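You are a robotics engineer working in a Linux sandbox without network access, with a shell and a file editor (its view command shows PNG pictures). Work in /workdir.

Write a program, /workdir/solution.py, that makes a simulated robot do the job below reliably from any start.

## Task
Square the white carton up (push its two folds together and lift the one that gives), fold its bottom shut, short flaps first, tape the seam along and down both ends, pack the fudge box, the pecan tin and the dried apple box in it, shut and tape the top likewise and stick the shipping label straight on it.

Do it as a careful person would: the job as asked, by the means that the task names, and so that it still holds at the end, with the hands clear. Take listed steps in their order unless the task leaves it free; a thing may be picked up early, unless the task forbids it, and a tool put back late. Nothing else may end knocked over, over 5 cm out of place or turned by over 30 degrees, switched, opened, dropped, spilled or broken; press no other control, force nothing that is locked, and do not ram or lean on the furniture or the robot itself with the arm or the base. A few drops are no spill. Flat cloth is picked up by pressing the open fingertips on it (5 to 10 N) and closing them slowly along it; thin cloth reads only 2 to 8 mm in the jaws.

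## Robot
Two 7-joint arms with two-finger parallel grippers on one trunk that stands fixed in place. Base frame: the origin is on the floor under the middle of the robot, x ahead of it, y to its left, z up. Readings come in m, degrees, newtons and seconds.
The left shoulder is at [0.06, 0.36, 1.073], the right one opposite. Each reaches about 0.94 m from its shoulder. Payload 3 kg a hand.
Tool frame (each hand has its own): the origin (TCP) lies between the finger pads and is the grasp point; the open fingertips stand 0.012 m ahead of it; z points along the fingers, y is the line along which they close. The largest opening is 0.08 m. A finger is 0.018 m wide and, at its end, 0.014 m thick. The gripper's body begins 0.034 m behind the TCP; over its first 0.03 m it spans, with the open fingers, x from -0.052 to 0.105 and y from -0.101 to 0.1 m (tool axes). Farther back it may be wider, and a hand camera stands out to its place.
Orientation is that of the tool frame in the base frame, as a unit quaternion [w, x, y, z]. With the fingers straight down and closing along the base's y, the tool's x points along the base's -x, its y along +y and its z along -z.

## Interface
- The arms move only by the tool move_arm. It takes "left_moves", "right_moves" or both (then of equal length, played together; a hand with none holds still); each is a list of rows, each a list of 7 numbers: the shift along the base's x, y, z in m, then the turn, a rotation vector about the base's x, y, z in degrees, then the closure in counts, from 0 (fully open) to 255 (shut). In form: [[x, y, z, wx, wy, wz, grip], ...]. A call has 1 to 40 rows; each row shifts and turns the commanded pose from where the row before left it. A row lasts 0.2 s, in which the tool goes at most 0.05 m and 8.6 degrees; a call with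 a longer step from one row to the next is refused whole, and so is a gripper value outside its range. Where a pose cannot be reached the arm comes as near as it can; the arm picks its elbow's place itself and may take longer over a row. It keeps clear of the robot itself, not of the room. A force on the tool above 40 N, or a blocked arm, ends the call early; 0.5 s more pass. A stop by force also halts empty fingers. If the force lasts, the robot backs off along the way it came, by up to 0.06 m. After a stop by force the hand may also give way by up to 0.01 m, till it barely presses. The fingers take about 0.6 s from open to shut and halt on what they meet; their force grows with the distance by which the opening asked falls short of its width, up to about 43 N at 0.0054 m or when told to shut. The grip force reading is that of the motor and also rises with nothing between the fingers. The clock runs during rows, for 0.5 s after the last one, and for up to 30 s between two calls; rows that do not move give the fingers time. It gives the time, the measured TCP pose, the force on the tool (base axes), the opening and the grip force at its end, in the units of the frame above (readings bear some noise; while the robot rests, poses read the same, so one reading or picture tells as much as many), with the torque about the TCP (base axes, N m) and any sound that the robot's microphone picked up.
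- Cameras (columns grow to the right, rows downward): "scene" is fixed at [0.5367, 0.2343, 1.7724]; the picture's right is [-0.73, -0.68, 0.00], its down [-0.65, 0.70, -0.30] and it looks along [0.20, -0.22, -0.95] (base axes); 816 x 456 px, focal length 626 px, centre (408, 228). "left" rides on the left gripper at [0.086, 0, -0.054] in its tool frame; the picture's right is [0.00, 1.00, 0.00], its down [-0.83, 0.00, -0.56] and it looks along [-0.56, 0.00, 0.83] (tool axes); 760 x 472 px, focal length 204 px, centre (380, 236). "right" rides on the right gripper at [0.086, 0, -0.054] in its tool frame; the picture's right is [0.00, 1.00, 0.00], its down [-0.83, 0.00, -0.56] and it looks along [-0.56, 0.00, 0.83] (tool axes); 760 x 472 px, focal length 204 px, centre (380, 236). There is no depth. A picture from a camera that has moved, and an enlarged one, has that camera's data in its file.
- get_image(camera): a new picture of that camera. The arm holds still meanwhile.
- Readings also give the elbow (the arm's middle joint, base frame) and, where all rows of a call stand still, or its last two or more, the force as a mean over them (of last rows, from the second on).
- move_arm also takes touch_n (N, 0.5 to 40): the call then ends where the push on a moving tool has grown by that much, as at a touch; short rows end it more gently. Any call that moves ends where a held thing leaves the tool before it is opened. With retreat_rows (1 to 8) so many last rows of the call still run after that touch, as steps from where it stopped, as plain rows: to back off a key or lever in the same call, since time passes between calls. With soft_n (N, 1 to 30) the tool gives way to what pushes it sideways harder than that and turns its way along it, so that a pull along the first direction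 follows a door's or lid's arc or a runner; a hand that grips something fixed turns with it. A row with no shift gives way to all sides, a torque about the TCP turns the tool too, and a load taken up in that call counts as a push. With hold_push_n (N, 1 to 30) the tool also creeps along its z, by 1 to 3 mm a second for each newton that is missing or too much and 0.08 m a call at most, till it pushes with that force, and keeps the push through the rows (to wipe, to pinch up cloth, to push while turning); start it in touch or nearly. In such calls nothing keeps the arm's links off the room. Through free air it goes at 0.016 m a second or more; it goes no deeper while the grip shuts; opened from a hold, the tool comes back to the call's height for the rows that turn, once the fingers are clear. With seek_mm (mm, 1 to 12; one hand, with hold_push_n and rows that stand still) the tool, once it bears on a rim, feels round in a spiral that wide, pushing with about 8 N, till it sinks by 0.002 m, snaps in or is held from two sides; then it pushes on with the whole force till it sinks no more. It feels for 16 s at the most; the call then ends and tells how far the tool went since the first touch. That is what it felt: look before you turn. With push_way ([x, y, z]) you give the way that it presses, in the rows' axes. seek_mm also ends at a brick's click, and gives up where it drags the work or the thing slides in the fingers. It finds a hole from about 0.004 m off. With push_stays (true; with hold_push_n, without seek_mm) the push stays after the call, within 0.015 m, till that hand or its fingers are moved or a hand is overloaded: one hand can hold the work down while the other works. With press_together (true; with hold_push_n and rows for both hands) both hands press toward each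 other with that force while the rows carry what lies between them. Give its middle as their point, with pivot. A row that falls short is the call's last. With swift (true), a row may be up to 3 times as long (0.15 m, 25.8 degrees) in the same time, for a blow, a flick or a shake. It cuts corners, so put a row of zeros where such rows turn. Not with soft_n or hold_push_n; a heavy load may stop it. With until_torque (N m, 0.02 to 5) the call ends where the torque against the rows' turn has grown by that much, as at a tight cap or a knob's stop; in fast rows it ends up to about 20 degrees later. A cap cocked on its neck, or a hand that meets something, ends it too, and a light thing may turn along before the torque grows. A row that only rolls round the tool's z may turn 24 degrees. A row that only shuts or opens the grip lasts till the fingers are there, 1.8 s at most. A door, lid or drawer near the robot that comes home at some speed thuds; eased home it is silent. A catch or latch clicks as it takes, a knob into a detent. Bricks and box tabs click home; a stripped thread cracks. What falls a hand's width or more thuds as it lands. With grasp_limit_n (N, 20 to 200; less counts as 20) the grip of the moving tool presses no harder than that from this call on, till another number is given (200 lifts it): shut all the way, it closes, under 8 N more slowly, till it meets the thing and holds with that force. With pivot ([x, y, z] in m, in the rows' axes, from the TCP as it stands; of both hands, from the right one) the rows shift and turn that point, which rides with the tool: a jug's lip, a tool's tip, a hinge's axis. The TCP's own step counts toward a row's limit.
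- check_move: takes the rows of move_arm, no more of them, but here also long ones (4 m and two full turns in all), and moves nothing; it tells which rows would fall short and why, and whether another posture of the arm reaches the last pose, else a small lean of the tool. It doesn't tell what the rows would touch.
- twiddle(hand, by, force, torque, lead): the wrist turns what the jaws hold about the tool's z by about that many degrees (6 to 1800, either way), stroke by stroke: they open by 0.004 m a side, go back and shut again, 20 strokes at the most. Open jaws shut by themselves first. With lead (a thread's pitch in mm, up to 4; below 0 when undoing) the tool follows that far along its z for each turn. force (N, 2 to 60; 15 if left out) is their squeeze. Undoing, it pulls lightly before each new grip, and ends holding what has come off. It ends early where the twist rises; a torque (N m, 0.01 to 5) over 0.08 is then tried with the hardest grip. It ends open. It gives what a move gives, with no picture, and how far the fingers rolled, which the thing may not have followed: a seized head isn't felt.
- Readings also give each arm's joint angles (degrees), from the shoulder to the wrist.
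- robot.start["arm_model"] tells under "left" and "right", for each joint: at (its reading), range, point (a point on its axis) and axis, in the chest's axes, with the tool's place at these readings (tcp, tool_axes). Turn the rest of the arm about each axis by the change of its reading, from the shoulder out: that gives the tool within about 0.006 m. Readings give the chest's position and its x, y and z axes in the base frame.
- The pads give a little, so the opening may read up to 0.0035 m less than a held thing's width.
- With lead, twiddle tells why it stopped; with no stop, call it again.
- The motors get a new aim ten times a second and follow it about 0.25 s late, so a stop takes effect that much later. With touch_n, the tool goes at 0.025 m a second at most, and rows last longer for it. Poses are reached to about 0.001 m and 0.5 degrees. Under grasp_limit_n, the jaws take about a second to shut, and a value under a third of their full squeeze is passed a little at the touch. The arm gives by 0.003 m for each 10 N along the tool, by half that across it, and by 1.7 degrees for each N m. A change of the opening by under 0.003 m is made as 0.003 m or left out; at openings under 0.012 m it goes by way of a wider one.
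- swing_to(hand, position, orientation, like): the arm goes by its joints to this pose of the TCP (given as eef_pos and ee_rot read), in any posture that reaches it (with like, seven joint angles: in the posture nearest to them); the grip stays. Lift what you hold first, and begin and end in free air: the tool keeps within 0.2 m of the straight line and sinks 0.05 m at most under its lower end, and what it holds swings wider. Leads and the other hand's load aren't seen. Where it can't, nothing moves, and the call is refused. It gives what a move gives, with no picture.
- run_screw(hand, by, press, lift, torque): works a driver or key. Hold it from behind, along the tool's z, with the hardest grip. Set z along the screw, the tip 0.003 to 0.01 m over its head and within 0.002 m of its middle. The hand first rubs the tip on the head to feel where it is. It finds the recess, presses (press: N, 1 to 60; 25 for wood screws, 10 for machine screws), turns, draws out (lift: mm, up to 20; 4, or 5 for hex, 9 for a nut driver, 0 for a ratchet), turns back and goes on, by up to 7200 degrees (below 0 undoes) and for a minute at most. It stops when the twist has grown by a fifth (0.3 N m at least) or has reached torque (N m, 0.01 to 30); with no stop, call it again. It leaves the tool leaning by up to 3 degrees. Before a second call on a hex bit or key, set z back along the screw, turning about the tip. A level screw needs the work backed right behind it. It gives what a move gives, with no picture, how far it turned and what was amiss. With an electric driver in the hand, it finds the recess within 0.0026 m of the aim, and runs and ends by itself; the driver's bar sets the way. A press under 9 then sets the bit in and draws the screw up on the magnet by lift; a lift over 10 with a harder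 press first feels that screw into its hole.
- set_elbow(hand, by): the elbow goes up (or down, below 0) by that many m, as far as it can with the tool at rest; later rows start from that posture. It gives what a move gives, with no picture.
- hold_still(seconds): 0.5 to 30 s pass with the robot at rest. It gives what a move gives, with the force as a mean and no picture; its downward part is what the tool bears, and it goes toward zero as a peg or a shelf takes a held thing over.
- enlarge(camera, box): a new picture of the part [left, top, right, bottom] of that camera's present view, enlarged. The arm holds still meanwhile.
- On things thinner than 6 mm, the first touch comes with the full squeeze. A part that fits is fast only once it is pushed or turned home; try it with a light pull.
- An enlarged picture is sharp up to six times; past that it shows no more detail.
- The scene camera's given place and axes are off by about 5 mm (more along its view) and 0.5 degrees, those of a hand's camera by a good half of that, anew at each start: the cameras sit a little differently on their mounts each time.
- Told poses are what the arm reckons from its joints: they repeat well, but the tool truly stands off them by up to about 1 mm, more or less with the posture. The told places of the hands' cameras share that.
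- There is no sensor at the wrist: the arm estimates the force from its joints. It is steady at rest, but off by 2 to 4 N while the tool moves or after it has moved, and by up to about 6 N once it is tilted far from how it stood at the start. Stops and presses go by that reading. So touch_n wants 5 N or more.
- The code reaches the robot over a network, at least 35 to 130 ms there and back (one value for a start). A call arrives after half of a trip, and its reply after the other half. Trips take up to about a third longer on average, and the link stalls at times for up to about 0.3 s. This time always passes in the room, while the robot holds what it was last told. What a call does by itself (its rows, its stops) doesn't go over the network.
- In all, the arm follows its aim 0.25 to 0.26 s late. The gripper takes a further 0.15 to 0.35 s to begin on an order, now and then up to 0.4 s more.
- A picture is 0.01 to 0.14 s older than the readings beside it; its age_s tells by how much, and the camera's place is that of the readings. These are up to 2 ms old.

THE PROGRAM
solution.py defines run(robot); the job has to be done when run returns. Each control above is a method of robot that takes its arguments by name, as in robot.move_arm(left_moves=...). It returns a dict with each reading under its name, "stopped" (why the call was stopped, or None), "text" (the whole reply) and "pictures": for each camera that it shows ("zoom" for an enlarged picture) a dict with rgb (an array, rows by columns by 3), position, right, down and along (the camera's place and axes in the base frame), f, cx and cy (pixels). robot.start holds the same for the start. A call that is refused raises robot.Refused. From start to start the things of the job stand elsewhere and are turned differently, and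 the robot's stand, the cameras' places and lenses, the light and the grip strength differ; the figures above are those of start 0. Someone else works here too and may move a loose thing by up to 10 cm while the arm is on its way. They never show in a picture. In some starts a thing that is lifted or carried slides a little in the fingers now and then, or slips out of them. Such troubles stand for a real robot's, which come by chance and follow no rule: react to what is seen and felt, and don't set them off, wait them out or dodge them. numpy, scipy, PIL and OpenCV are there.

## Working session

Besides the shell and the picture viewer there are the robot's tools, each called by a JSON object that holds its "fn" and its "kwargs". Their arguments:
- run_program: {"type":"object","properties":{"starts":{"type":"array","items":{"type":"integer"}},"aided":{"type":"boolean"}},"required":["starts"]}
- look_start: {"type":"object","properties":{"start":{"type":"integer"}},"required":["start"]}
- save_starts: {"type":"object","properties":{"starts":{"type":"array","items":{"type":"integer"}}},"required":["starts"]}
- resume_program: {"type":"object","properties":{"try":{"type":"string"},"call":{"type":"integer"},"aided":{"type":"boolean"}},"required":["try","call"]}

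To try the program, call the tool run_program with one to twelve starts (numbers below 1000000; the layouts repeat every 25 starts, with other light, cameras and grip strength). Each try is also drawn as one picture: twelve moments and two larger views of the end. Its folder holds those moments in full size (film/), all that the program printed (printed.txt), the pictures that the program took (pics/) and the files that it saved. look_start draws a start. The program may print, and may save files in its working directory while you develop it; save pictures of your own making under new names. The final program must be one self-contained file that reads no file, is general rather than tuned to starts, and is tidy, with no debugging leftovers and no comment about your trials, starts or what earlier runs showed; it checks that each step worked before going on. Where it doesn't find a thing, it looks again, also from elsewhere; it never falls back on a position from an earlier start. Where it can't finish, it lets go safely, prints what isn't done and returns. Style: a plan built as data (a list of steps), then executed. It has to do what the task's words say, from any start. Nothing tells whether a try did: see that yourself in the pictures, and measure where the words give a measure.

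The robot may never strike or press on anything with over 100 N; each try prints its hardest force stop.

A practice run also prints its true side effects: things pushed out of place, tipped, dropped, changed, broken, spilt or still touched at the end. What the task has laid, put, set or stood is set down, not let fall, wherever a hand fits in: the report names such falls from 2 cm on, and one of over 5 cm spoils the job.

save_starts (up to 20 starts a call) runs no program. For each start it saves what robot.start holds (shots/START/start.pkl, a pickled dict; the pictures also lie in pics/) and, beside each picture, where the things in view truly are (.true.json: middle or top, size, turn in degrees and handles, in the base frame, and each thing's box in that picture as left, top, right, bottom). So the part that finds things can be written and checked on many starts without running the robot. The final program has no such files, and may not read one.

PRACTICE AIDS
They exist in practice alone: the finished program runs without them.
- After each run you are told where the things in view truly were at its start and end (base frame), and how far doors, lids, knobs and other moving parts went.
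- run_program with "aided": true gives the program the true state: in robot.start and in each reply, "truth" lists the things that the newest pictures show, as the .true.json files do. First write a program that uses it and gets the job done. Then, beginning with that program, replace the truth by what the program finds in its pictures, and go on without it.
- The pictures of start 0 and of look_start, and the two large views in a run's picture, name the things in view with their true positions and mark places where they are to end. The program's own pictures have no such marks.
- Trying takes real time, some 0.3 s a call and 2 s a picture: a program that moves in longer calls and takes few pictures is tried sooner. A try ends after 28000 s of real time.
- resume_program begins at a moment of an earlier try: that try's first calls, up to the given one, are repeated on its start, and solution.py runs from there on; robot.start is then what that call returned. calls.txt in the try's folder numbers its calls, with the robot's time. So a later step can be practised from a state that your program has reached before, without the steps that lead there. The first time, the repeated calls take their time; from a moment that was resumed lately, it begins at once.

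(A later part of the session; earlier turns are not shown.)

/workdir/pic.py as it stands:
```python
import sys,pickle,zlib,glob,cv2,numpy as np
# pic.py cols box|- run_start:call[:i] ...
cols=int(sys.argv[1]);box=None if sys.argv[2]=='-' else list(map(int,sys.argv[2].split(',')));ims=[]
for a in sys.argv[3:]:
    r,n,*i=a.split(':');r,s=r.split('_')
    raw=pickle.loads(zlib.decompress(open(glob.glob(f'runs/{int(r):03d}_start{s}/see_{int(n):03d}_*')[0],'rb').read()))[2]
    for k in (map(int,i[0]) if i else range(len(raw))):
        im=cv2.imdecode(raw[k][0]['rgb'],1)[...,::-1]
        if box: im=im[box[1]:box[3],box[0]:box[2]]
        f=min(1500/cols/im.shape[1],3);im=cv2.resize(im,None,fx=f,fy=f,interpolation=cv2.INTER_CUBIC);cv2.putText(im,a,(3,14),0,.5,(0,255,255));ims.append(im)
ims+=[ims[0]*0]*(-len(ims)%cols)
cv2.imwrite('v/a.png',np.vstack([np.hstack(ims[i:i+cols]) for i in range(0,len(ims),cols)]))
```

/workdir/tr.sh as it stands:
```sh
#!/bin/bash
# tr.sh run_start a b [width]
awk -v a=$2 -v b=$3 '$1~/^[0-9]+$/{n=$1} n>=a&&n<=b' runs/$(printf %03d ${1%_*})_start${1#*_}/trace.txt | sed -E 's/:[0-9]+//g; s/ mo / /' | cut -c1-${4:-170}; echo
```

```bash
cd /workdir && python3 pic.py 2 - 64_9:258 64_9:260 64_9:3:1 64_9:270:1 && ./tr.sh 64_5 495 520 200; cat dev/lib.py | head -60
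```

```text
497 909s spin |l p[862 202 156] w0.0 F[3 0 -2] q[0 70 16 37 11 72 92] |r p[626 47 156] w0.0 F[-2 1 -0] q[32 31 7 110 57 11 103] 
498 910s spin |l p[861 201 97] w0.0 F[3 1 -0] q[1 77 15 32 11 70 91] |r p[626 47 97] w0.0 F[-2 0 0] q[28 39 13 106 64 6 93] 
499 915s spin |l p[660 218 97] w0.0 F[4 2 -1] q[-13 33 24 114 22 33 78] |r p[830 25 97] w0.0 F[-2 1 -0] q[27 67 -4 55 42 35 116] 
500 917s spin |l p[661 232 156] w0.0 F[3 2 -2] q[-15 26 24 115 23 40 79] |r p[830 10 156] w0.0 F[-2 -0 -3] q[27 59 -5 62 42 37 116] 
501 920s travel<go_home |l p[725 376 301] w80.0 F[4 1 0] q[-39 37 30 87 46 82 62] |r p[604 -125 300] w80.0 F[-4 1 0] q[-2 10 11 122 74 66 53] 
##     carton 503 [ 0.734  0.124 88.972] [93 90 90 90 90]  err [0 -2 0 -0 -0 -3 0 0] [0.67 0.03 0.01] 
504 924s spin |l p[864 195 169] w0.0 F[3 0 -0] q[1 76 16 25 13 78 92] |r p[586 73 156] w0.0 F[-1 2 -1] q[34 30 10 114 58 7 105] 
##    TROUBLE 504 Trouble('the left hand fell short of its aim')
## Could not turn the carton round again: the left hand fell short of its aim.
506 925s let_go |l p[864 195 169] w20.0 F[3 0 -0] q[1 76 16 25 13 78 92] 
507 926s let_go |l p[864 215 209] w20.0 F[5 1 -2] q[-1 72 19 25 10 81 93] 
508 927s let_go |l p[862 216 227] w20.0 F[3 1 -1] q[-1 71 20 25 10 83 94] 
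509 928s let_go |r p[586 73 156] w20.0 F[-2 2 -1] q[34 30 10 114 58 7 105] 
510 929s let_go |r p[573 50 192] w20.0 F[-1 3 -1] q[34 22 8 120 57 9 106] 
511 930s let_go |r p[573 49 300] w20.0 F[-1 1 -1] q[75 13 -37 120 51 24 119] 
512 932s sw travel<go_home |l p[862 216 228] w20.0 F[3 2 0] q[-1 69 16 28 14 82 93] 
513 935s travel<go_home |l p[724 374 300] w80.0 F[4 1 1] q[-37 36 27 87 48 83 61] |r p[603 -126 300] w80.0 F[-2 2 0] q[45 13 -39 121 81 74 52] 
514 938s sw go_home<observe |r p[604 -124 300] w80.0 F[-2 2 -0] q[-32 14 43 122 69 60 55] 
##     carton 516 [ 0.734  0.124 88.972] [93 90 90 90 90]  err [-0 -1 -0 -0 -0 -3 0 0] [0.67 0.03 0.01] 
## 19 turn the carton round again @516 938s
517 943s sw spin |r p[605 -125 299] w80.0 F[-4 3 0] q[7 10 1 121 76 68 53] 
518 945s spin |l p[864 191 167] w0.0 F[4 2 -1] q[2 75 13 25 16 78 92] |r p[586 74 156] w0.0 F[-0 1 -2] q[39 29 5 113 63 8 102] 
##    TROUBLE 518 Trouble('the left hand fell short of its aim')
## Could not turn the carton round again: the left hand fell short of its aim.
520 947s let_go |l p[864 191 168] w20.0 F[4 1 -0] q[2 75 13 25 16 77 92] 

import numpy as np, json, math
from scipy.spatial.transform import Rotation as Rot
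np.set_printoptions(precision=4,suppress=True,linewidth=160)
X,Y,Z=np.eye(3)
TZ=0.74
def unit(v): v=np.asarray(v,float);return v/np.linalg.norm(v)
def q2R(q): return Rot.from_quat([q[1],q[2],q[3],q[0]]).as_matrix()
def R2q(R): q=Rot.from_matrix(R).as_quat();return [float(q[3]),float(q[0]),float(q[1]),float(q[2])]
def rot(axis,deg): return Rot.from_rotvec(unit(axis)*np.radians(deg)).as_matrix()
def rv(R): return Rot.from_matrix(R).as_rotvec(degrees=True)
def tool(z,cam):
    z=unit(z);x=np.asarray(cam,float);x=unit(x-z*(x@z));return np.column_stack([x,np.cross(z,x),z])
DOWN=tool(-Z,-X)
def G(w): return float(np.clip(255*(1-w/0.08),0,255))
def proj(pic,p):
    d=np.array(p)-pic['position'];z=d@pic['along']
    return pic['cx']+pic['f']*(d@pic['right'])/z,pic['cy']+pic['f']*(d@pic['down'])/z
MODEL={'left': {'at': [12.37, -9.96, 6.52, 143.21, 1.65, 46.58, 17.62], 'range': [[-164.0, 164.0], [-99.0, 99.0], [-164.0, 164.0], [6.0, 174.0], [-164.0, 164.0], [-33.0, 179.0], [-209.0, 119.0]], 'point': [[0.06, 0.36, 0.0], [0.06, 0.36, 0.0], [0.0066, 0.3717, 0.3112], [0.0835, 0.3453, 0.3254], [0.4028, 0.2408, 0.122], [0.4028, 0.2408, 0.122], [0.4869, 0.2139, 0.0152]], 'axis': [[0.0, 0.0, -1.0], [0.2142, 0.9768, 0.0], [0.1689, -0.037, -0.9849], [0.3221, 0.9465, 0.0196], [-0.6931, 0.2216, 0.6859], [0.3033, 0.9529, -0.0013], [-0.0014, 0.0019, 1.0]], 'slides': [False, False, False, False, False, False, False], 'tcp': [0.487, 0.2137, -0.0848], 'tool_axes': [[-1.0, 0.0007, -0.0014], [0.0007, 1.0, -0.0019], [0.0014, -0.0019, -1.0]]}, 'right': {'at': [9.7, -14.13, 7.4, 135.96, 2.13, 58.09, 15.73], 'range': [[-164.0, 164.0], [-99.0, 99.0], [-164.0, 164.0], [6.0, 174.0], [-164.0, 164.0], [-33.0, 179.0], [-209.0, 119.0]], 'point': [[0.06, -0.36, 0.0], [0.06, -0.36, 0.0], [-0.016, -0.373, 0.3064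], [0.0604, -0.3492, 0.3264], [0.4152, -0.2459, 0.1933], [0.4152, -0.2459, 0.1933], [0.4999, -0.222, 0.0863]], 'axis': [[0.0, 0.0, 1.0], [-0.1685, 0.9857, 0.0], [-0.2406, -0.0411, 0.9698], [-0.2902, 0.9565, -0.0314], [0.8168, 0.2304, -0.5288], [-0.2714, 0.9625, 0.0002], [-0.0003, 0.0001, -1.0]], 'slides': [False, False, False, False, False, False, False], 'tcp': [0.4998, -0.222, -0.0137], 'tool_axes': [[-1.0, -0.0003, 0.0003], [-0.0003, 1.0, 0.0001], [-0.0003, 0.0001, -1.0]]}}
class Arm:
    def __init__(s,m,chest,axes):
        A=np.array(axes,float).T;c=np.array(chest,float)
        s.at=np.radians(m['at']);s.lo,s.hi=np.radians(np.array(m['range'],float)).T
        s.pt=np.array(m['point'])@A.T+c;ax=np.array(m['axis'])@A.T;s.ax=ax/np.linalg.norm(ax,axis=1)[:,None]
        s.tcp=A@np.array(m['tcp'])+c;U,_,Vt=np.linalg.svd(A@np.array(m['tool_axes']).T);s.R=U@Vt
        s.K=np.array([[[0,-a[2],a[1]],[a[2],0,-a[0]],[-a[1],a[0],0]] for a in s.ax]);s.K2=s.K@s.K
    def fk(s,q):
        d=q-s.at;E=np.eye(3)+np.sin(d)[:,None,None]*s.K+(1-np.cos(d))[:,None,None]*s.K2
        R=np.eye(3);t=np.zeros(3);P=np.empty((7,3));A=np.empty((7,3))
        for i in range(7):
            P[i]=R@s.pt[i]+t;A[i]=R@s.ax[i];R=R@E[i];t=P[i]-R@s.pt[i]
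        return R@s.tcp+t,R@s.R,P,A
    def ik(s,p,R,q,iters=60,margin=0.03):
        q=np.array(q,float)
        for _ in range(iters):
            p1,R1,P,A=s.fk(q);e=np.r_[p-p1,0.3*np.radians(rv(R@R1.T))]
            n=np.linalg.norm(e)
            if n<3e-4: break
            J=np.vstack([np.cross(A,p1-P).T,0.3*A.T])
            if n>0.08: e=e*0.08/n
            dq=J.T@np.linalg.solve(J@J.T+4e-4*np.eye(6),e)
            stuck=((q<=s.lo+margin)&(dq<0))|((q>=s.hi-margin)&(dq>0))
            if stuck.any():
                J[:,stuck]=0;dq=J.T@np.linalg.solve(J@J.T+4e-4*np.eye(6),e)
            q=np.clip(q+dq,s.lo+margin,s.hi-margin)
        return q,n
    def follow(s,q,poses):
        worst=0
        for p,R in poses:
            q=np.array(q);q[2]*=0.9
            q,n=s.ik(p,R,q,25);worst=max(worst,n)
        return q,worst
def arc(p0,R0,p1,R1,extra,step=.04,turn=8.):
    a=np.cross(R0[:,2],R1[:,2]);ang=math.degrees(math.atan2(np.linalg.norm(a),R0[:,2]@R1[:,2]));a=unit(a) if ang>1e-3 else X
    tw=rv((rot(a,ang)@R0).T@R1)[2]
    if extra: tw-=360*np.sign(tw)
    n=int(max(np.linalg.norm(p1-p0)/step,math.hypot(ang,tw)/turn))+1
    return [(p0+(p1-p0)*k/n,rot(a,ang*k/n)@R0@rot(Z,tw*k/n)) for k in range(1,n+1)]

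class Rig:
    def __init__(s,robot,grip=(0,0)):
```

View /workdir/v/a.png

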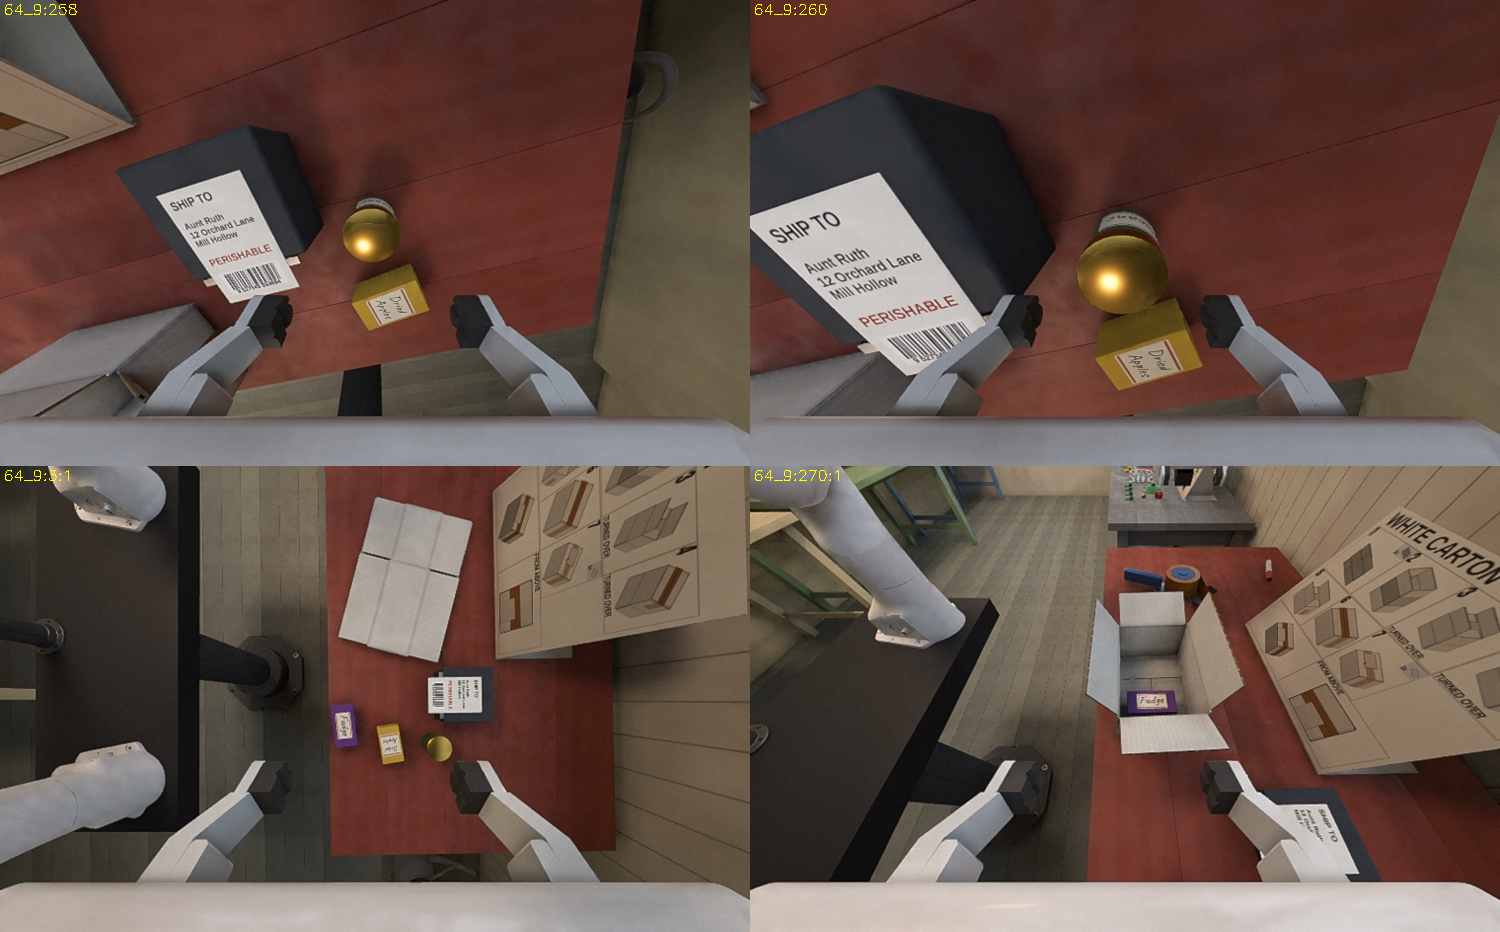

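```bash
cd /workdir && ./tr.sh 64_5 470 496 200
```

```text
470 859s tape_half |r p[675 44 177] w30.2 F[-0 1 -1] q[29 43 4 77 5 60 81] 
471 862s travel<go_home |l p[725 374 301] w80.0 F[4 -0 1] q[13 41 -43 85 81 107 52] |r p[605 -125 300] w80.0 F[-4 2 -1] q[-6 11 15 121 74 66 54] 
472 866s sw go_home<observe |l p[725 374 300] w80.0 F[3 1 0] q[-49 41 43 88 38 78 66] 
##     carton 474 [0.675 0.122 2.301] [93 90 90 90 90]  err [1 -1 -0 0 -0 -3 0 0] [0.64 0.01 0.01] 
## 19 turn the carton round again @475 866s
476 869s spin |l p[780 210 155] w0.0 F[3 1 -1] q[-12 46 25 83 9 51 90] |r p[566 32 156] w0.0 F[-1 1 -0] q[26 25 17 121 65 5 96] 
477 870s spin |l p[781 210 96] w0.0 F[4 2 1] q[-12 52 25 82 7 47 89] |r p[566 31 97] w0.0 F[-1 2 -0] q[16 36 29 116 76 -3 79] 
478 875s spin |l p[591 213 96] w0.0 F[3 2 -0] q[-25 28 36 129 20 25 80] |r p[760 23 96] w0.0 F[-2 0 -1] q[27 53 2 81 47 22 108] 
479 877s spin |l p[591 229 155] w0.0 F[3 1 -1] q[-29 19 39 130 24 34 78] |r p[759 8 157] w0.0 F[-2 1 -0] q[27 45 0 86 45 26 110] 
480 879s travel<go_home |l p[725 376 300] w80.0 F[4 1 2] q[-47 40 40 88 40 79 64] |r p[605 -126 300] w79.8 F[-2 2 1] q[-3 10 12 122 74 66 53] 
##     carton 482 [ 0.689  0.121 89.488] [93 90 90 90 90]  err [-0 -1 -0 0 -0 -3 0 0] [0.63 0.01 0.02] 
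483 883s spin |l p[834 172 157] w0.0 F[2 -1 0] q[-2 59 20 58 9 61 94] |r p[540 69 156] w0.0 F[-1 2 -3] q[31 26 17 120 66 2 99] 
484 884s spin |l p[834 172 96] w0.0 F[5 3 1] q[-2 64 19 57 9 57 92] |r p[541 69 96] w0.0 F[-1 2 -0] q[20 38 31 114 80 -7 77] 
485 890s spin |l p[638 248 96] w0.0 F[4 1 0] q[-22 32 30 120 19 32 77] |r p[740 -13 96] w0.0 F[-2 1 1] q[23 47 5 91 52 20 99] 
486 891s spin |l p[638 263 156] w0.0 F[2 -0 -1] q[-25 24 31 121 21 39 77] |r p[740 -28 155] w0.0 F[-1 3 -1] q[24 40 3 95 50 24 103] 
487 894s travel<go_home |l p[725 376 300] w80.0 F[4 -1 1] q[-44 39 36 88 42 80 64] |r p[604 -125 300] w79.8 F[-0 2 1] q[-2 10 11 122 74 66 54] 
##     carton 489 [  0.74    0.127 156.063] [93 90 90 90 90]  err [-3 -0 0 0 -0 -3 0 0] [0.74 0.02 0.  ] 
490 897s spin |l p[752 281 156] w0.0 F[3 2 -0] q[-18 40 23 93 13 50 82] |r p[731 -28 157] w0.0 F[-1 2 0] q[24 38 2 97 50 23 102] 
491 898s spin |l p[753 281 96] w0.0 F[3 2 -0] q[-16 46 22 92 13 45 80] |r p[731 -28 97] w0.0 F[-2 3 0] q[22 45 6 94 54 18 96] 
492 901s spin |l p[690 254 96] w0.0 F[3 2 -0] q[-18 37 25 108 17 37 79] |r p[792 -8 96] w0.0 F[-3 2 -1] q[25 56 0 76 47 26 106] 
493 902s spin |l p[690 268 156] w0.0 F[2 1 -1] q[-21 30 27 109 17 43 80] |r p[792 -24 156] w0.0 F[-2 1 -1] q[25 48 -2 80 45 30 108] 
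494 905s travel<go_home |l p[725 377 300] w80.0 F[4 1 -0] q[-42 38 34 87 43 81 63] |r p[605 -126 300] w80.0 F[-2 3 -0] q[-3 10 12 122 74 66 53] 
##     carton 496 [  0.744   0.126 175.641] [93 90 90 90 90]  err [-2 1 -1 1 -0 -3 0 0] [0.77 0.02 0.01] 
```

```bash
cd /workdir && for d in runs/063_start* runs/064_start*; do echo -n "$d: "; awk '/^(7|19) turn/{on=1;printf " || %s", last} /^(8|20) tape/{on=0} /^ +carton/{match($0,/\[[^]]*\]/);s=substr($0,RSTART+1,RLENGTH-2);n=split(s,a," ");last=sprintf("(%d %d %d)",a[1]*1000,a[2]*1000,a[3]); if(on) printf "%s", last}' $d/log.txt | cut -c1-200; echo; done; python3 pic.py 2 150,50,600,330 64_5:474 64_5:496 64_3:168 ; cat v/tape.py
```

```text
runs/063_start0:  || (668 131 0)(674 132 90)(683 134 180)

runs/063_start1:  || (676 135 5)(678 135 90)(678 135 183)

runs/063_start11:  || (694 53 4)(689 53 90)(689 55 183) || (685 46 -1)(698 49 91)(708 52 178)

runs/063_start15:  || (648 166 -5)(651 167 85)(655 168 174) || (651 167 -4)(663 167 85)(689 166 170)

runs/063_start18:  || (685 209 8)(680 206 94)(677 204 187)

runs/063_start20:  || (607 302 0)(606 302 85)(607 301 177) || (595 297 -5)(611 296 85)(613 295 171)

runs/063_start23:  || (690 97 8)(693 97 94)(695 96 186) || (681 92 4)(695 95 95)(703 96 183)

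runs/063_start6:  || (657 190 5)(653 189 95)(650 188 186) || (650 182 0)(657 183 96)(669 185 184)

runs/064_start12:  || (685 112 7)(685 113 90)(684 112 183) || (694 108 0)(701 109 90)(718 107 175)

runs/064_start13:  || (674 159 15)(669 159 94)(664 159 187) || (682 158 7)(695 161 95)(716 164 182)

runs/064_start14:  || (627 86 7)(625 85 89)(622 86 182) || (625 87 -1)(635 88 90)(642 88 176)

runs/064_start16:  || (658 159 9)(653 159 89)(649 160 182) || (636 159 4)(641 159 89)(655 158 174)

runs/064_start17:  || (599 208 4)(593 205 90)(588 203 183) || (594 214 2)(599 213 90)(602 211 177)

runs/064_start20:  || (609 305 1)(603 303 84)(599 301 176) || (618 302 -2)(631 302 85)(625 303 172)

runs/064_start3: 
runs/064_start5:  || (673 121 8)(675 121 89)(676 121 182) || (675 122 2)(689 121 89)(740 127 156)(744 126 175)(734 124 88)(734 124 88) || (734 124 88)(734 124 88) || (734 124 88)(734 124 88) || (734 124 88)(734 124 88

runs/064_start6:  || (653 188 13)(647 189 94)(647 188 187)

runs/064_start7:  || (639 204 6)(633 205 91)(631 203 181) || (639 201 0)(651 201 90)(669 200 176)

runs/064_start8:  || (672 127 8)(673 128 90)(669 129 182)

runs/064_start9:  || (667 126 10)(667 127 90)(667 126 182) || (662 123 4)(675 123 89)(691 123 175)

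import pickle,glob,re,os,numpy as np
from scipy.spatial.transform import Rotation as Ro
np.set_printoptions(precision=1,suppress=True,linewidth=200)
for d in sorted(glob.glob('runs/%s*'%os.environ.get('R','057'))):
    L=[l for l in open(d+'/trace.txt') if not l.startswith('##') or 'TROUBLE' in l or re.match(r'## \d+ ',l) or 'carton' in l[:16]]
    rows=iter(pickle.load(open(d+'/rows.pkl','rb'))[1]);out='';prev=''
    for l in L:
        if l.startswith('##'):
            if out and ('TROUBLE' in l or re.match(r'## \d+ ',l)): print(d[-7:],out,'FAIL' if 'TROUBLE' in l else 'ok');out=''
            continue
        if not re.match(r'\d+ \d+s',l): continue
        n,k,a,b=next(rows);who=l.split()[3]
        if 'roll_tape' in who:
            F=np.array(b['left_force'])
            if not out: F0=F;out=l.split()[0]+':';continue
            tag=who.split('<')[0][:4]+who.split('roll_tape:')[1][:4]
            out+=(' |' if tag!=prev else '')+' %.1f/%.0f'%(F[1]-F0[1],F[2]-F0[2]);prev=tag
```

View /workdir/v/a.png

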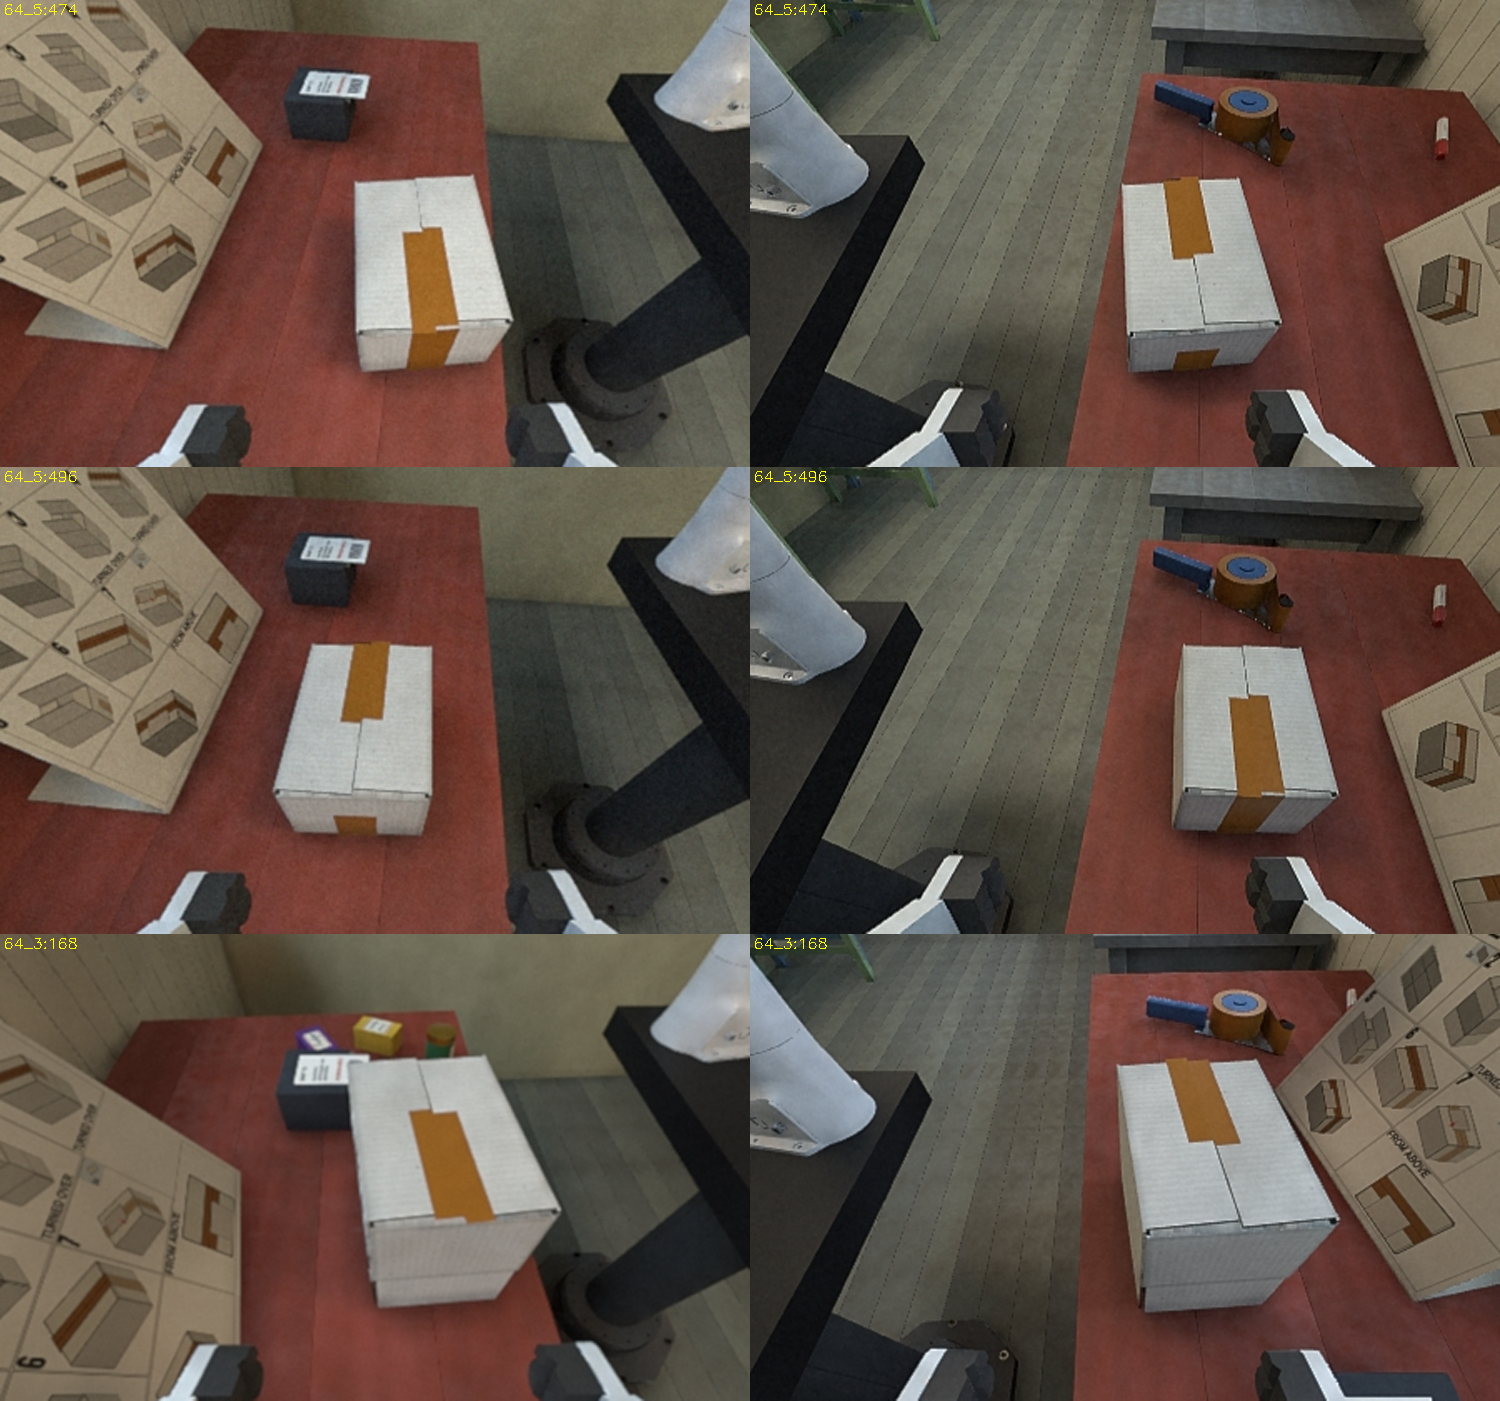

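```bash
cd /workdir && cat v/pre.py; echo ------; cat v/gunall.py | head -30; echo -----; R=064_start3 python3 - < v/tape.py | cut -c1-700; R=064_start6 python3 - < v/tape.py | cut -c1-700
```

```text
import glob,pickle,time,zlib,os
exec(compile(''.join(open(f).read() for f in sorted(glob.glob('src/*.py'))),'sol','exec'))
exec(open('dev/truth.py').read())
from PIL import Image
np.set_printoptions(precision=3,suppress=True,linewidth=170)
def I(v): return '['+' '.join(f'{x:.0f}' for x in v)+']'
L=pickle.load(open('dev/layouts.pkl','rb'))
class R_:
    def __init__(s,S): s.start=S
rig=Rig(R_(L[0][4]))
def rich(x):
    if isinstance(x,tuple) and x and isinstance(x[0],str) and x[0][0]=='@': return globals()[x[0][1:]](*x[1])
    if isinstance(x,dict): return {k:rich(v) for k,v in x.items()}
    return x
CAL={}
def cal(d):
    if d not in CAL:
        CAL[d]={}
        if 54<=int(d[5:8])<=55 and not os.environ.get('NOCAL'):
            V=load(d+'/see_003_flat.pk')[2];S,rows=pickle.load(open(d+'/rows.pkl','rb'));r=Rig(R_(S));r.reading=rows[0][3]
            CAL[d]={v.camera:v.axes@r.pose(v.camera).R@v.mount_error(r.pose(v.camera)) for v in V}
    return CAL[d]
def load(f):
    step,S,raw,cams,args,T=pickle.loads(zlib.decompress(open(f,'rb').read()));sc=Scene(None);vars(sc).update(rich(S));V=[]
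    if 'places' in S: sc.things={k:Thing.flat(k,p) for k,p in sc.places.items()}
    for r,c in zip(raw,cams):
        v=View({**r[0],'rgb':cv2.imdecode(r[0]['rgb'],1)},r[1]);v.sort_colours(*sc.light[c]);v.camera=c;V.append(v);v.eye=v.eye+cal(os.path.dirname(f)).get(c,np.zeros(3))@v.axes
    return step,sc,V,[rich(a) for a in args],T
PAL=np.array([(255,255,255),(150,40,40),(160,60,220),(60,120,255),(0,200,0),(240,220,0),(255,130,0),(110,130,160),(40,40,40),(0,90,90)],np.uint8)
def crop(v,solids,size=400,pad=.35,cls=False,more=()):
    im=(PAL[v.colours] if cls else np.clip(v.rgb,0,255).astype(np.uint8)).copy();p=v.project(np.vstack(solids));c=(p.min(0)+p.max(0))/2;h=np.ptp(p,axis=0).max()*(.5+pad);k=size/2/h
    im=cv2.warpAffine(im,np.array([[k,0,size/2-k*c[0]],[0,k,size/2-k*c[1]]]),(size,size),flags=cv2.INTER_NEAREST if cls else cv2.INTER_CUBIC)
    for S,col in((solids,(0,255,0)),(more,(255,0,255))):
        for s in S: cv2.polylines(im,[cv2.convexHull(np.rint(((v.project(s)-c)*k+size/2)*16).astype(np.int32))],True,col,1,cv2.LINE_AA,4)
    return im
def sheet(tiles,cols=4,out='v/a.png'):
    tiles=list(tiles)+[tiles[0]*0]*(-len(tiles)%cols);Image.fromarray(np.vstack([np.hstack(tiles[i:i+cols]) for i in range(0,len(tiles),cols)])).save(out)
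------
exec(open('v/pre.py').read())
cv2.setNumThreads(1);E={};tiles=[];LOST=int(os.environ.get('LOST',0))
for f in sorted(sum((glob.glob(g) for g in os.environ.get('G','runs/06[01]*/see_*tape.pk runs/05[789]*/see_*tape.pk').split()),[])):
    step,sc,V,a,T=load(f);t=T.get('blue tape gun')
    if t is None or (LOST and (step==0 or len(V)<2)): continue
    t0=time.time();ok=sc.seek(GUN,V,lost=LOST)
    if not ok: print(f,'MISSED');continue
    p=sc.things[GUN];h=p.solids([vec(-.123,-.0256,.029)[None]])[0][0];e=np.r_[(h+TABLE_TOP-t['handles'][0])@rot(Z,t['yaw'])*1000,wrap(p.yaw-t['yaw'])]
    if LOST or (abs(e)>(6,6,5,3)).any(): print(f[5:-8],I(e),np.round(p[3:7],3),round(time.time()-t0))
    if LOST: im=crop(V[0],p.solids(),250,pad=.1,cls=LOST>1);cv2.putText(im,f[14:-8],(3,14),0,.5,(255,255,0));tiles.append(im)
    if abs(e).max()<15: E.setdefault(step>0,[]).append(e)
for k,e in sorted(E.items()): e=np.array(e);print(k,len(e),e.mean(0).round(1),np.sqrt((e**2).mean(0)).round(1))
if tiles: sheet(tiles,6)
-----
_start3 138: | 0.9/1 -1.1/1 1.2/-1 1.4/0 2.3/1 0.7/7 | -1.9/2 | 1.8/-2 | 0.3/-1 | 0.2/-2 1.4/-0 -0.7/-1 1.4/0 0.4/-0 0.9/-2 2.1/1 4.7/-0 7.0/-0 | 7.4/0 | 4.7/3 | 0.0/0 | 0.1/-0 FAIL
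_start3 189: | -0.6/-1 -0.1/-1 -0.9/-2 0.1/-3 -1.8/-0 -1.7/6 | -1.1/3 | -0.1/-1 | 0.0/-2 | -0.4/-2 -0.3/-2 -1.3/-1 -1.3/-1 -1.2/-2 -1.2/-2 2.2/-2 3.7/-2 4.5/-1 | 4.2/-1 | 6.4/2 | -2.2/2 | -0.6/-2 FAIL
_start3 250: | 1.0/-0 0.5/-1 -0.6/-0 -0.2/-0 -1.2/-2 0.4/3 0.5/6 | -1.5/5 | 0.2/1 FAIL
_start6 298: | 2.0/-2 1.2/-1 1.4/-1 0.5/-0 1.0/0 1.0/5 | 1.4/3 | 1.4/-3 | 0.9/-2 | 1.4/-2 1.5/-2 0.3/-1 1.7/-3 2.1/-2 1.1/-3 2.7/-2 4.2/-2 3.5/-0 3.9/-2 4.5/-1 4.7/-1 4.6/-2 5.0/-2 | 5.7/-2 | 7.6/4 | 0.1/-2 | -0.2/-1 ok
_start6 368: | -0.2/1 0.5/0 -0.6/0 -1.0/-0 0.4/2 1.1/4 0.7/9 | 0.3/4 | 0.8/-1 | 0.5/0 | 1.2/0 2.6/-1 2.7/-2 2.6/0 2.3/-0 4.6/-0 5.2/-1 5.8/-1 6.5/-0 5.0/-1 4.9/-2 5.0/-1 3.8/-0 4.6/0 | 4.6/0 | 7.7/6 | -1.1/-0 | -0.9/-1 ok
_start6 608: | 1.1/2 1.5/2 1.0/1 1.5/1 1.3/1 0.9/6 0.6/9 | 0.5/4 | 1.6/1 | 1.3/-0 | 0.1/0 0.6/1 1.6/-0 1.0/1 1.9/-0 3.2/-1 5.7/-1 | 3.2/-2 | 0.7/-0 | 0.8/-1 | 0.6/1 FAIL
_start6 662: | -0.6/-1 -0.5/-1 -0.4/-0 0.1/-1 1.7/-0 1.1/3 2.2/6 | 0.2/6 | 0.0/-2 | -0.7/-2 | -0.4/1 -1.1/0 -0.4/-0 1.5/-0 2.6/-1 4.1/0 | 2.9/-0 | 0.6/0 | -1.2/-0 | 0.9/-1 FAIL
```

```bash
cd /workdir && ./tr.sh 64_3 119 169 190 | grep -v feel
```

```text
121 241s hold_shut<tape_half |r p[668 44 260] w80.0 F[-0 1 3] q[-1 34 32 97 52 44 74] 
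122 244s hold_shut<tape_half |r p[669 44 205] w50.2 F[0 1 10] q[-1 40 32 96 53 41 69] 
##     carton 123 [0.662 0.132 3.592] [87 77 76 89 89]  err [2 3 0 -1 -2 2 -0 1] [0.81 0.   0.  ] 
124 246s hold_shut<tape_half |r p[669 46 203] w30.4 F[-1 3 9] q[-0 40 32 96 53 41 69] 
125 248s hold_shut<tape_half |r p[669 45 193] w30.2 F[0 2 18] q[-0 41 32 96 53 40 68] 
126 249s hold_shut<tape_half |r p[669 46 193] w30.2 F[0 2 22] q[-0 41 32 96 53 40 68] 
##     carton 127 [0.662 0.132 3.592] [87 90 90 90 90]  err [3 3 1 -1 0 -0 0 0] [0.81 0.01 0.  ] 
128 251s sw travel<approach |l p[705 380 300] w79.6 F[-1 -4 -3] q[-21 31 4 91 58 90 55] |r p[670 46 193] w30.2 F[1 1 23] q[-0 41 32 96 53 40 68] 
129 255s travel<approach |l p[697 662 145] w79.6 F[-0 -2 -1] q[-19 35 -10 102 54 33 90] |r p[670 46 193] w30.2 F[0 1 24] q[-0 41 32 96 53 40 68] 
##     see 130 tape gun [-2 1 0]  
131 258s approach<tape_half |l p[692 661 70] w59.6 F[-0 -3 -1] q[-21 43 -6 100 61 28 83] |r p[670 46 193] w30.2 F[0 2 23] q[-0 41 32 96 53 40 68] 
##     see 132 tape gun [-1 1 0]  
133 261s take<tape_half |l p[692 661 35] w59.6 F[-1 -1 0] q[-23 47 -4 98 63 27 80] |r p[670 46 193] w30.2 F[0 2 23] q[-0 41 32 96 53 40 68] 
134 262s take<tape_half |l p[692 661 35] w22.0 F[-2 -2 0] q[-23 47 -4 98 64 26 80] |r p[670 46 193] w30.2 F[0 2 23] q[-0 41 32 96 53 40 68] 
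135 264s take<tape_half |l p[693 661 55] w22.0 F[-0 -3 -6] q[-22 45 -5 99 62 28 82] |r p[670 46 193] w30.2 F[-0 2 23] q[-0 41 32 96 53 40 68] 
136 269s travel<carry |l p[704 427 406] w22.0 F[1 -2 -8] q[-29 4 14 118 85 50 -69] |r p[670 46 193] w30.2 F[0 1 23] q[-0 41 32 96 53 40 68] 
137 271s sw travel<carry |l p[703 428 407] w22.0 F[-1 -3 -7] q[-68 6 55 118 82 46 -68] |r p[670 46 193] w30.2 F[0 1 22] q[-0 41 32 96 53 40 68] 
138 273s roll_tape<tape_half |l p[653 226 388] w22.0 F[-2 -3 -6] q[-68 -25 81 127 134 17 -72] |r p[670 46 193] w30.2 F[1 3 22] q[-0 41 32 96 53 40 68] 
145 286s roll_tape<tape_half |l p[641 376 348] w22.0 F[-1 -5 -3] q[-70 -16 64 137 128 39 -75] |r p[670 46 193] w30.2 F[0 2 23] q[-0 41 32 96 53 40 68] 
146 292s roll_tape<tape_half |l p[636 439 293] w22.0 F[-2 -1 -8] q[-74 2 59 138 125 48 -80] |r p[670 46 193] w30.2 F[0 2 23] q[-0 41 32 96 53 40 68] 
147 294s brace<roll_tape |l p[636 438 293] w22.0 F[-2 -2 -7] q[-74 2 59 138 125 48 -80] |r p[666 57 192] w30.0 F[-1 5 16] q[26 43 9 76 0 62 81] 
157 307s roll_tape<tape_half |l p[638 422 250] w22.2 F[-3 5 -6] q[-73 13 60 137 130 43 -94] |r p[667 56 192] w30.0 F[-2 2 18] q[26 43 9 76 0 62 80] 
158 311s roll_tape<tape_half |l p[645 322 331] w22.4 F[-3 2 -3] q[-70 -9 76 129 145 14 -109] |r p[666 57 191] w30.0 F[-1 3 16] q[26 43 9 76 0 62 80] 
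159 313s roll_tape<tape_half |l p[642 370 330] w22.4 F[-2 -3 -6] q[-67 -9 67 132 135 19 -103] |r p[667 57 191] w30.0 F[-0 3 16] q[26 43 9 76 0 62 80] 
160 314s roll_tape<tape_half |l p[637 434 335] w22.2 F[-0 -3 -6] q[-65 -9 56 135 123 29 -90] |r p[667 57 191] w30.0 F[-1 3 16] q[26 43 9 76 0 62 80] 
161 319s travel<carry |l p[693 661 55] w22.0 F[0 -0 -4] q[-34 45 10 101 47 21 90] |r p[667 57 191] w30.0 F[-0 3 16] q[26 43 9 76 0 62 80] 
162 320s set_down<tape_half |l p[693 661 38] w22.0 F[-2 -2 -1] q[-36 47 12 100 49 19 86] |r p[667 57 191] w30.0 F[-0 4 16] q[26 43 9 76 0 62 80] 
163 322s set_down<tape_half |l p[693 661 37] w60.0 F[-1 -2 0] q[-35 47 11 100 48 20 87] |r p[667 57 191] w30.0 F[-0 3 16] q[26 43 9 76 0 62 80] 
164 324s set_down<tape_half |l p[692 660 145] w60.0 F[-2 -2 -1] q[-32 34 6 105 44 28 96] |r p[666 57 191] w30.0 F[-1 3 16] q[26 43 9 76 0 62 80] 
165 326s tape_half |r p[665 55 251] w30.2 F[-0 0 1] q[26 39 10 73 1 69 81] 
166 329s travel<go_home |l p[706 380 301] w80.0 F[0 -2 -1] q[-37 33 25 92 49 84 59] |r p[584 -121 299] w80.0 F[0 1 4] q[-7 8 17 125 75 65 52] 
##     carton 168 [0.659 0.126 6.934] [87 90 90 90 90]  err [2 1 1 -1 -0 -0 0 0] [0.89 0.01 0.  ] 
##    TROUBLE 168 Trouble('the tape has not stuck')
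## Could not tape one half of the bottom: the tape has not stuck.
```

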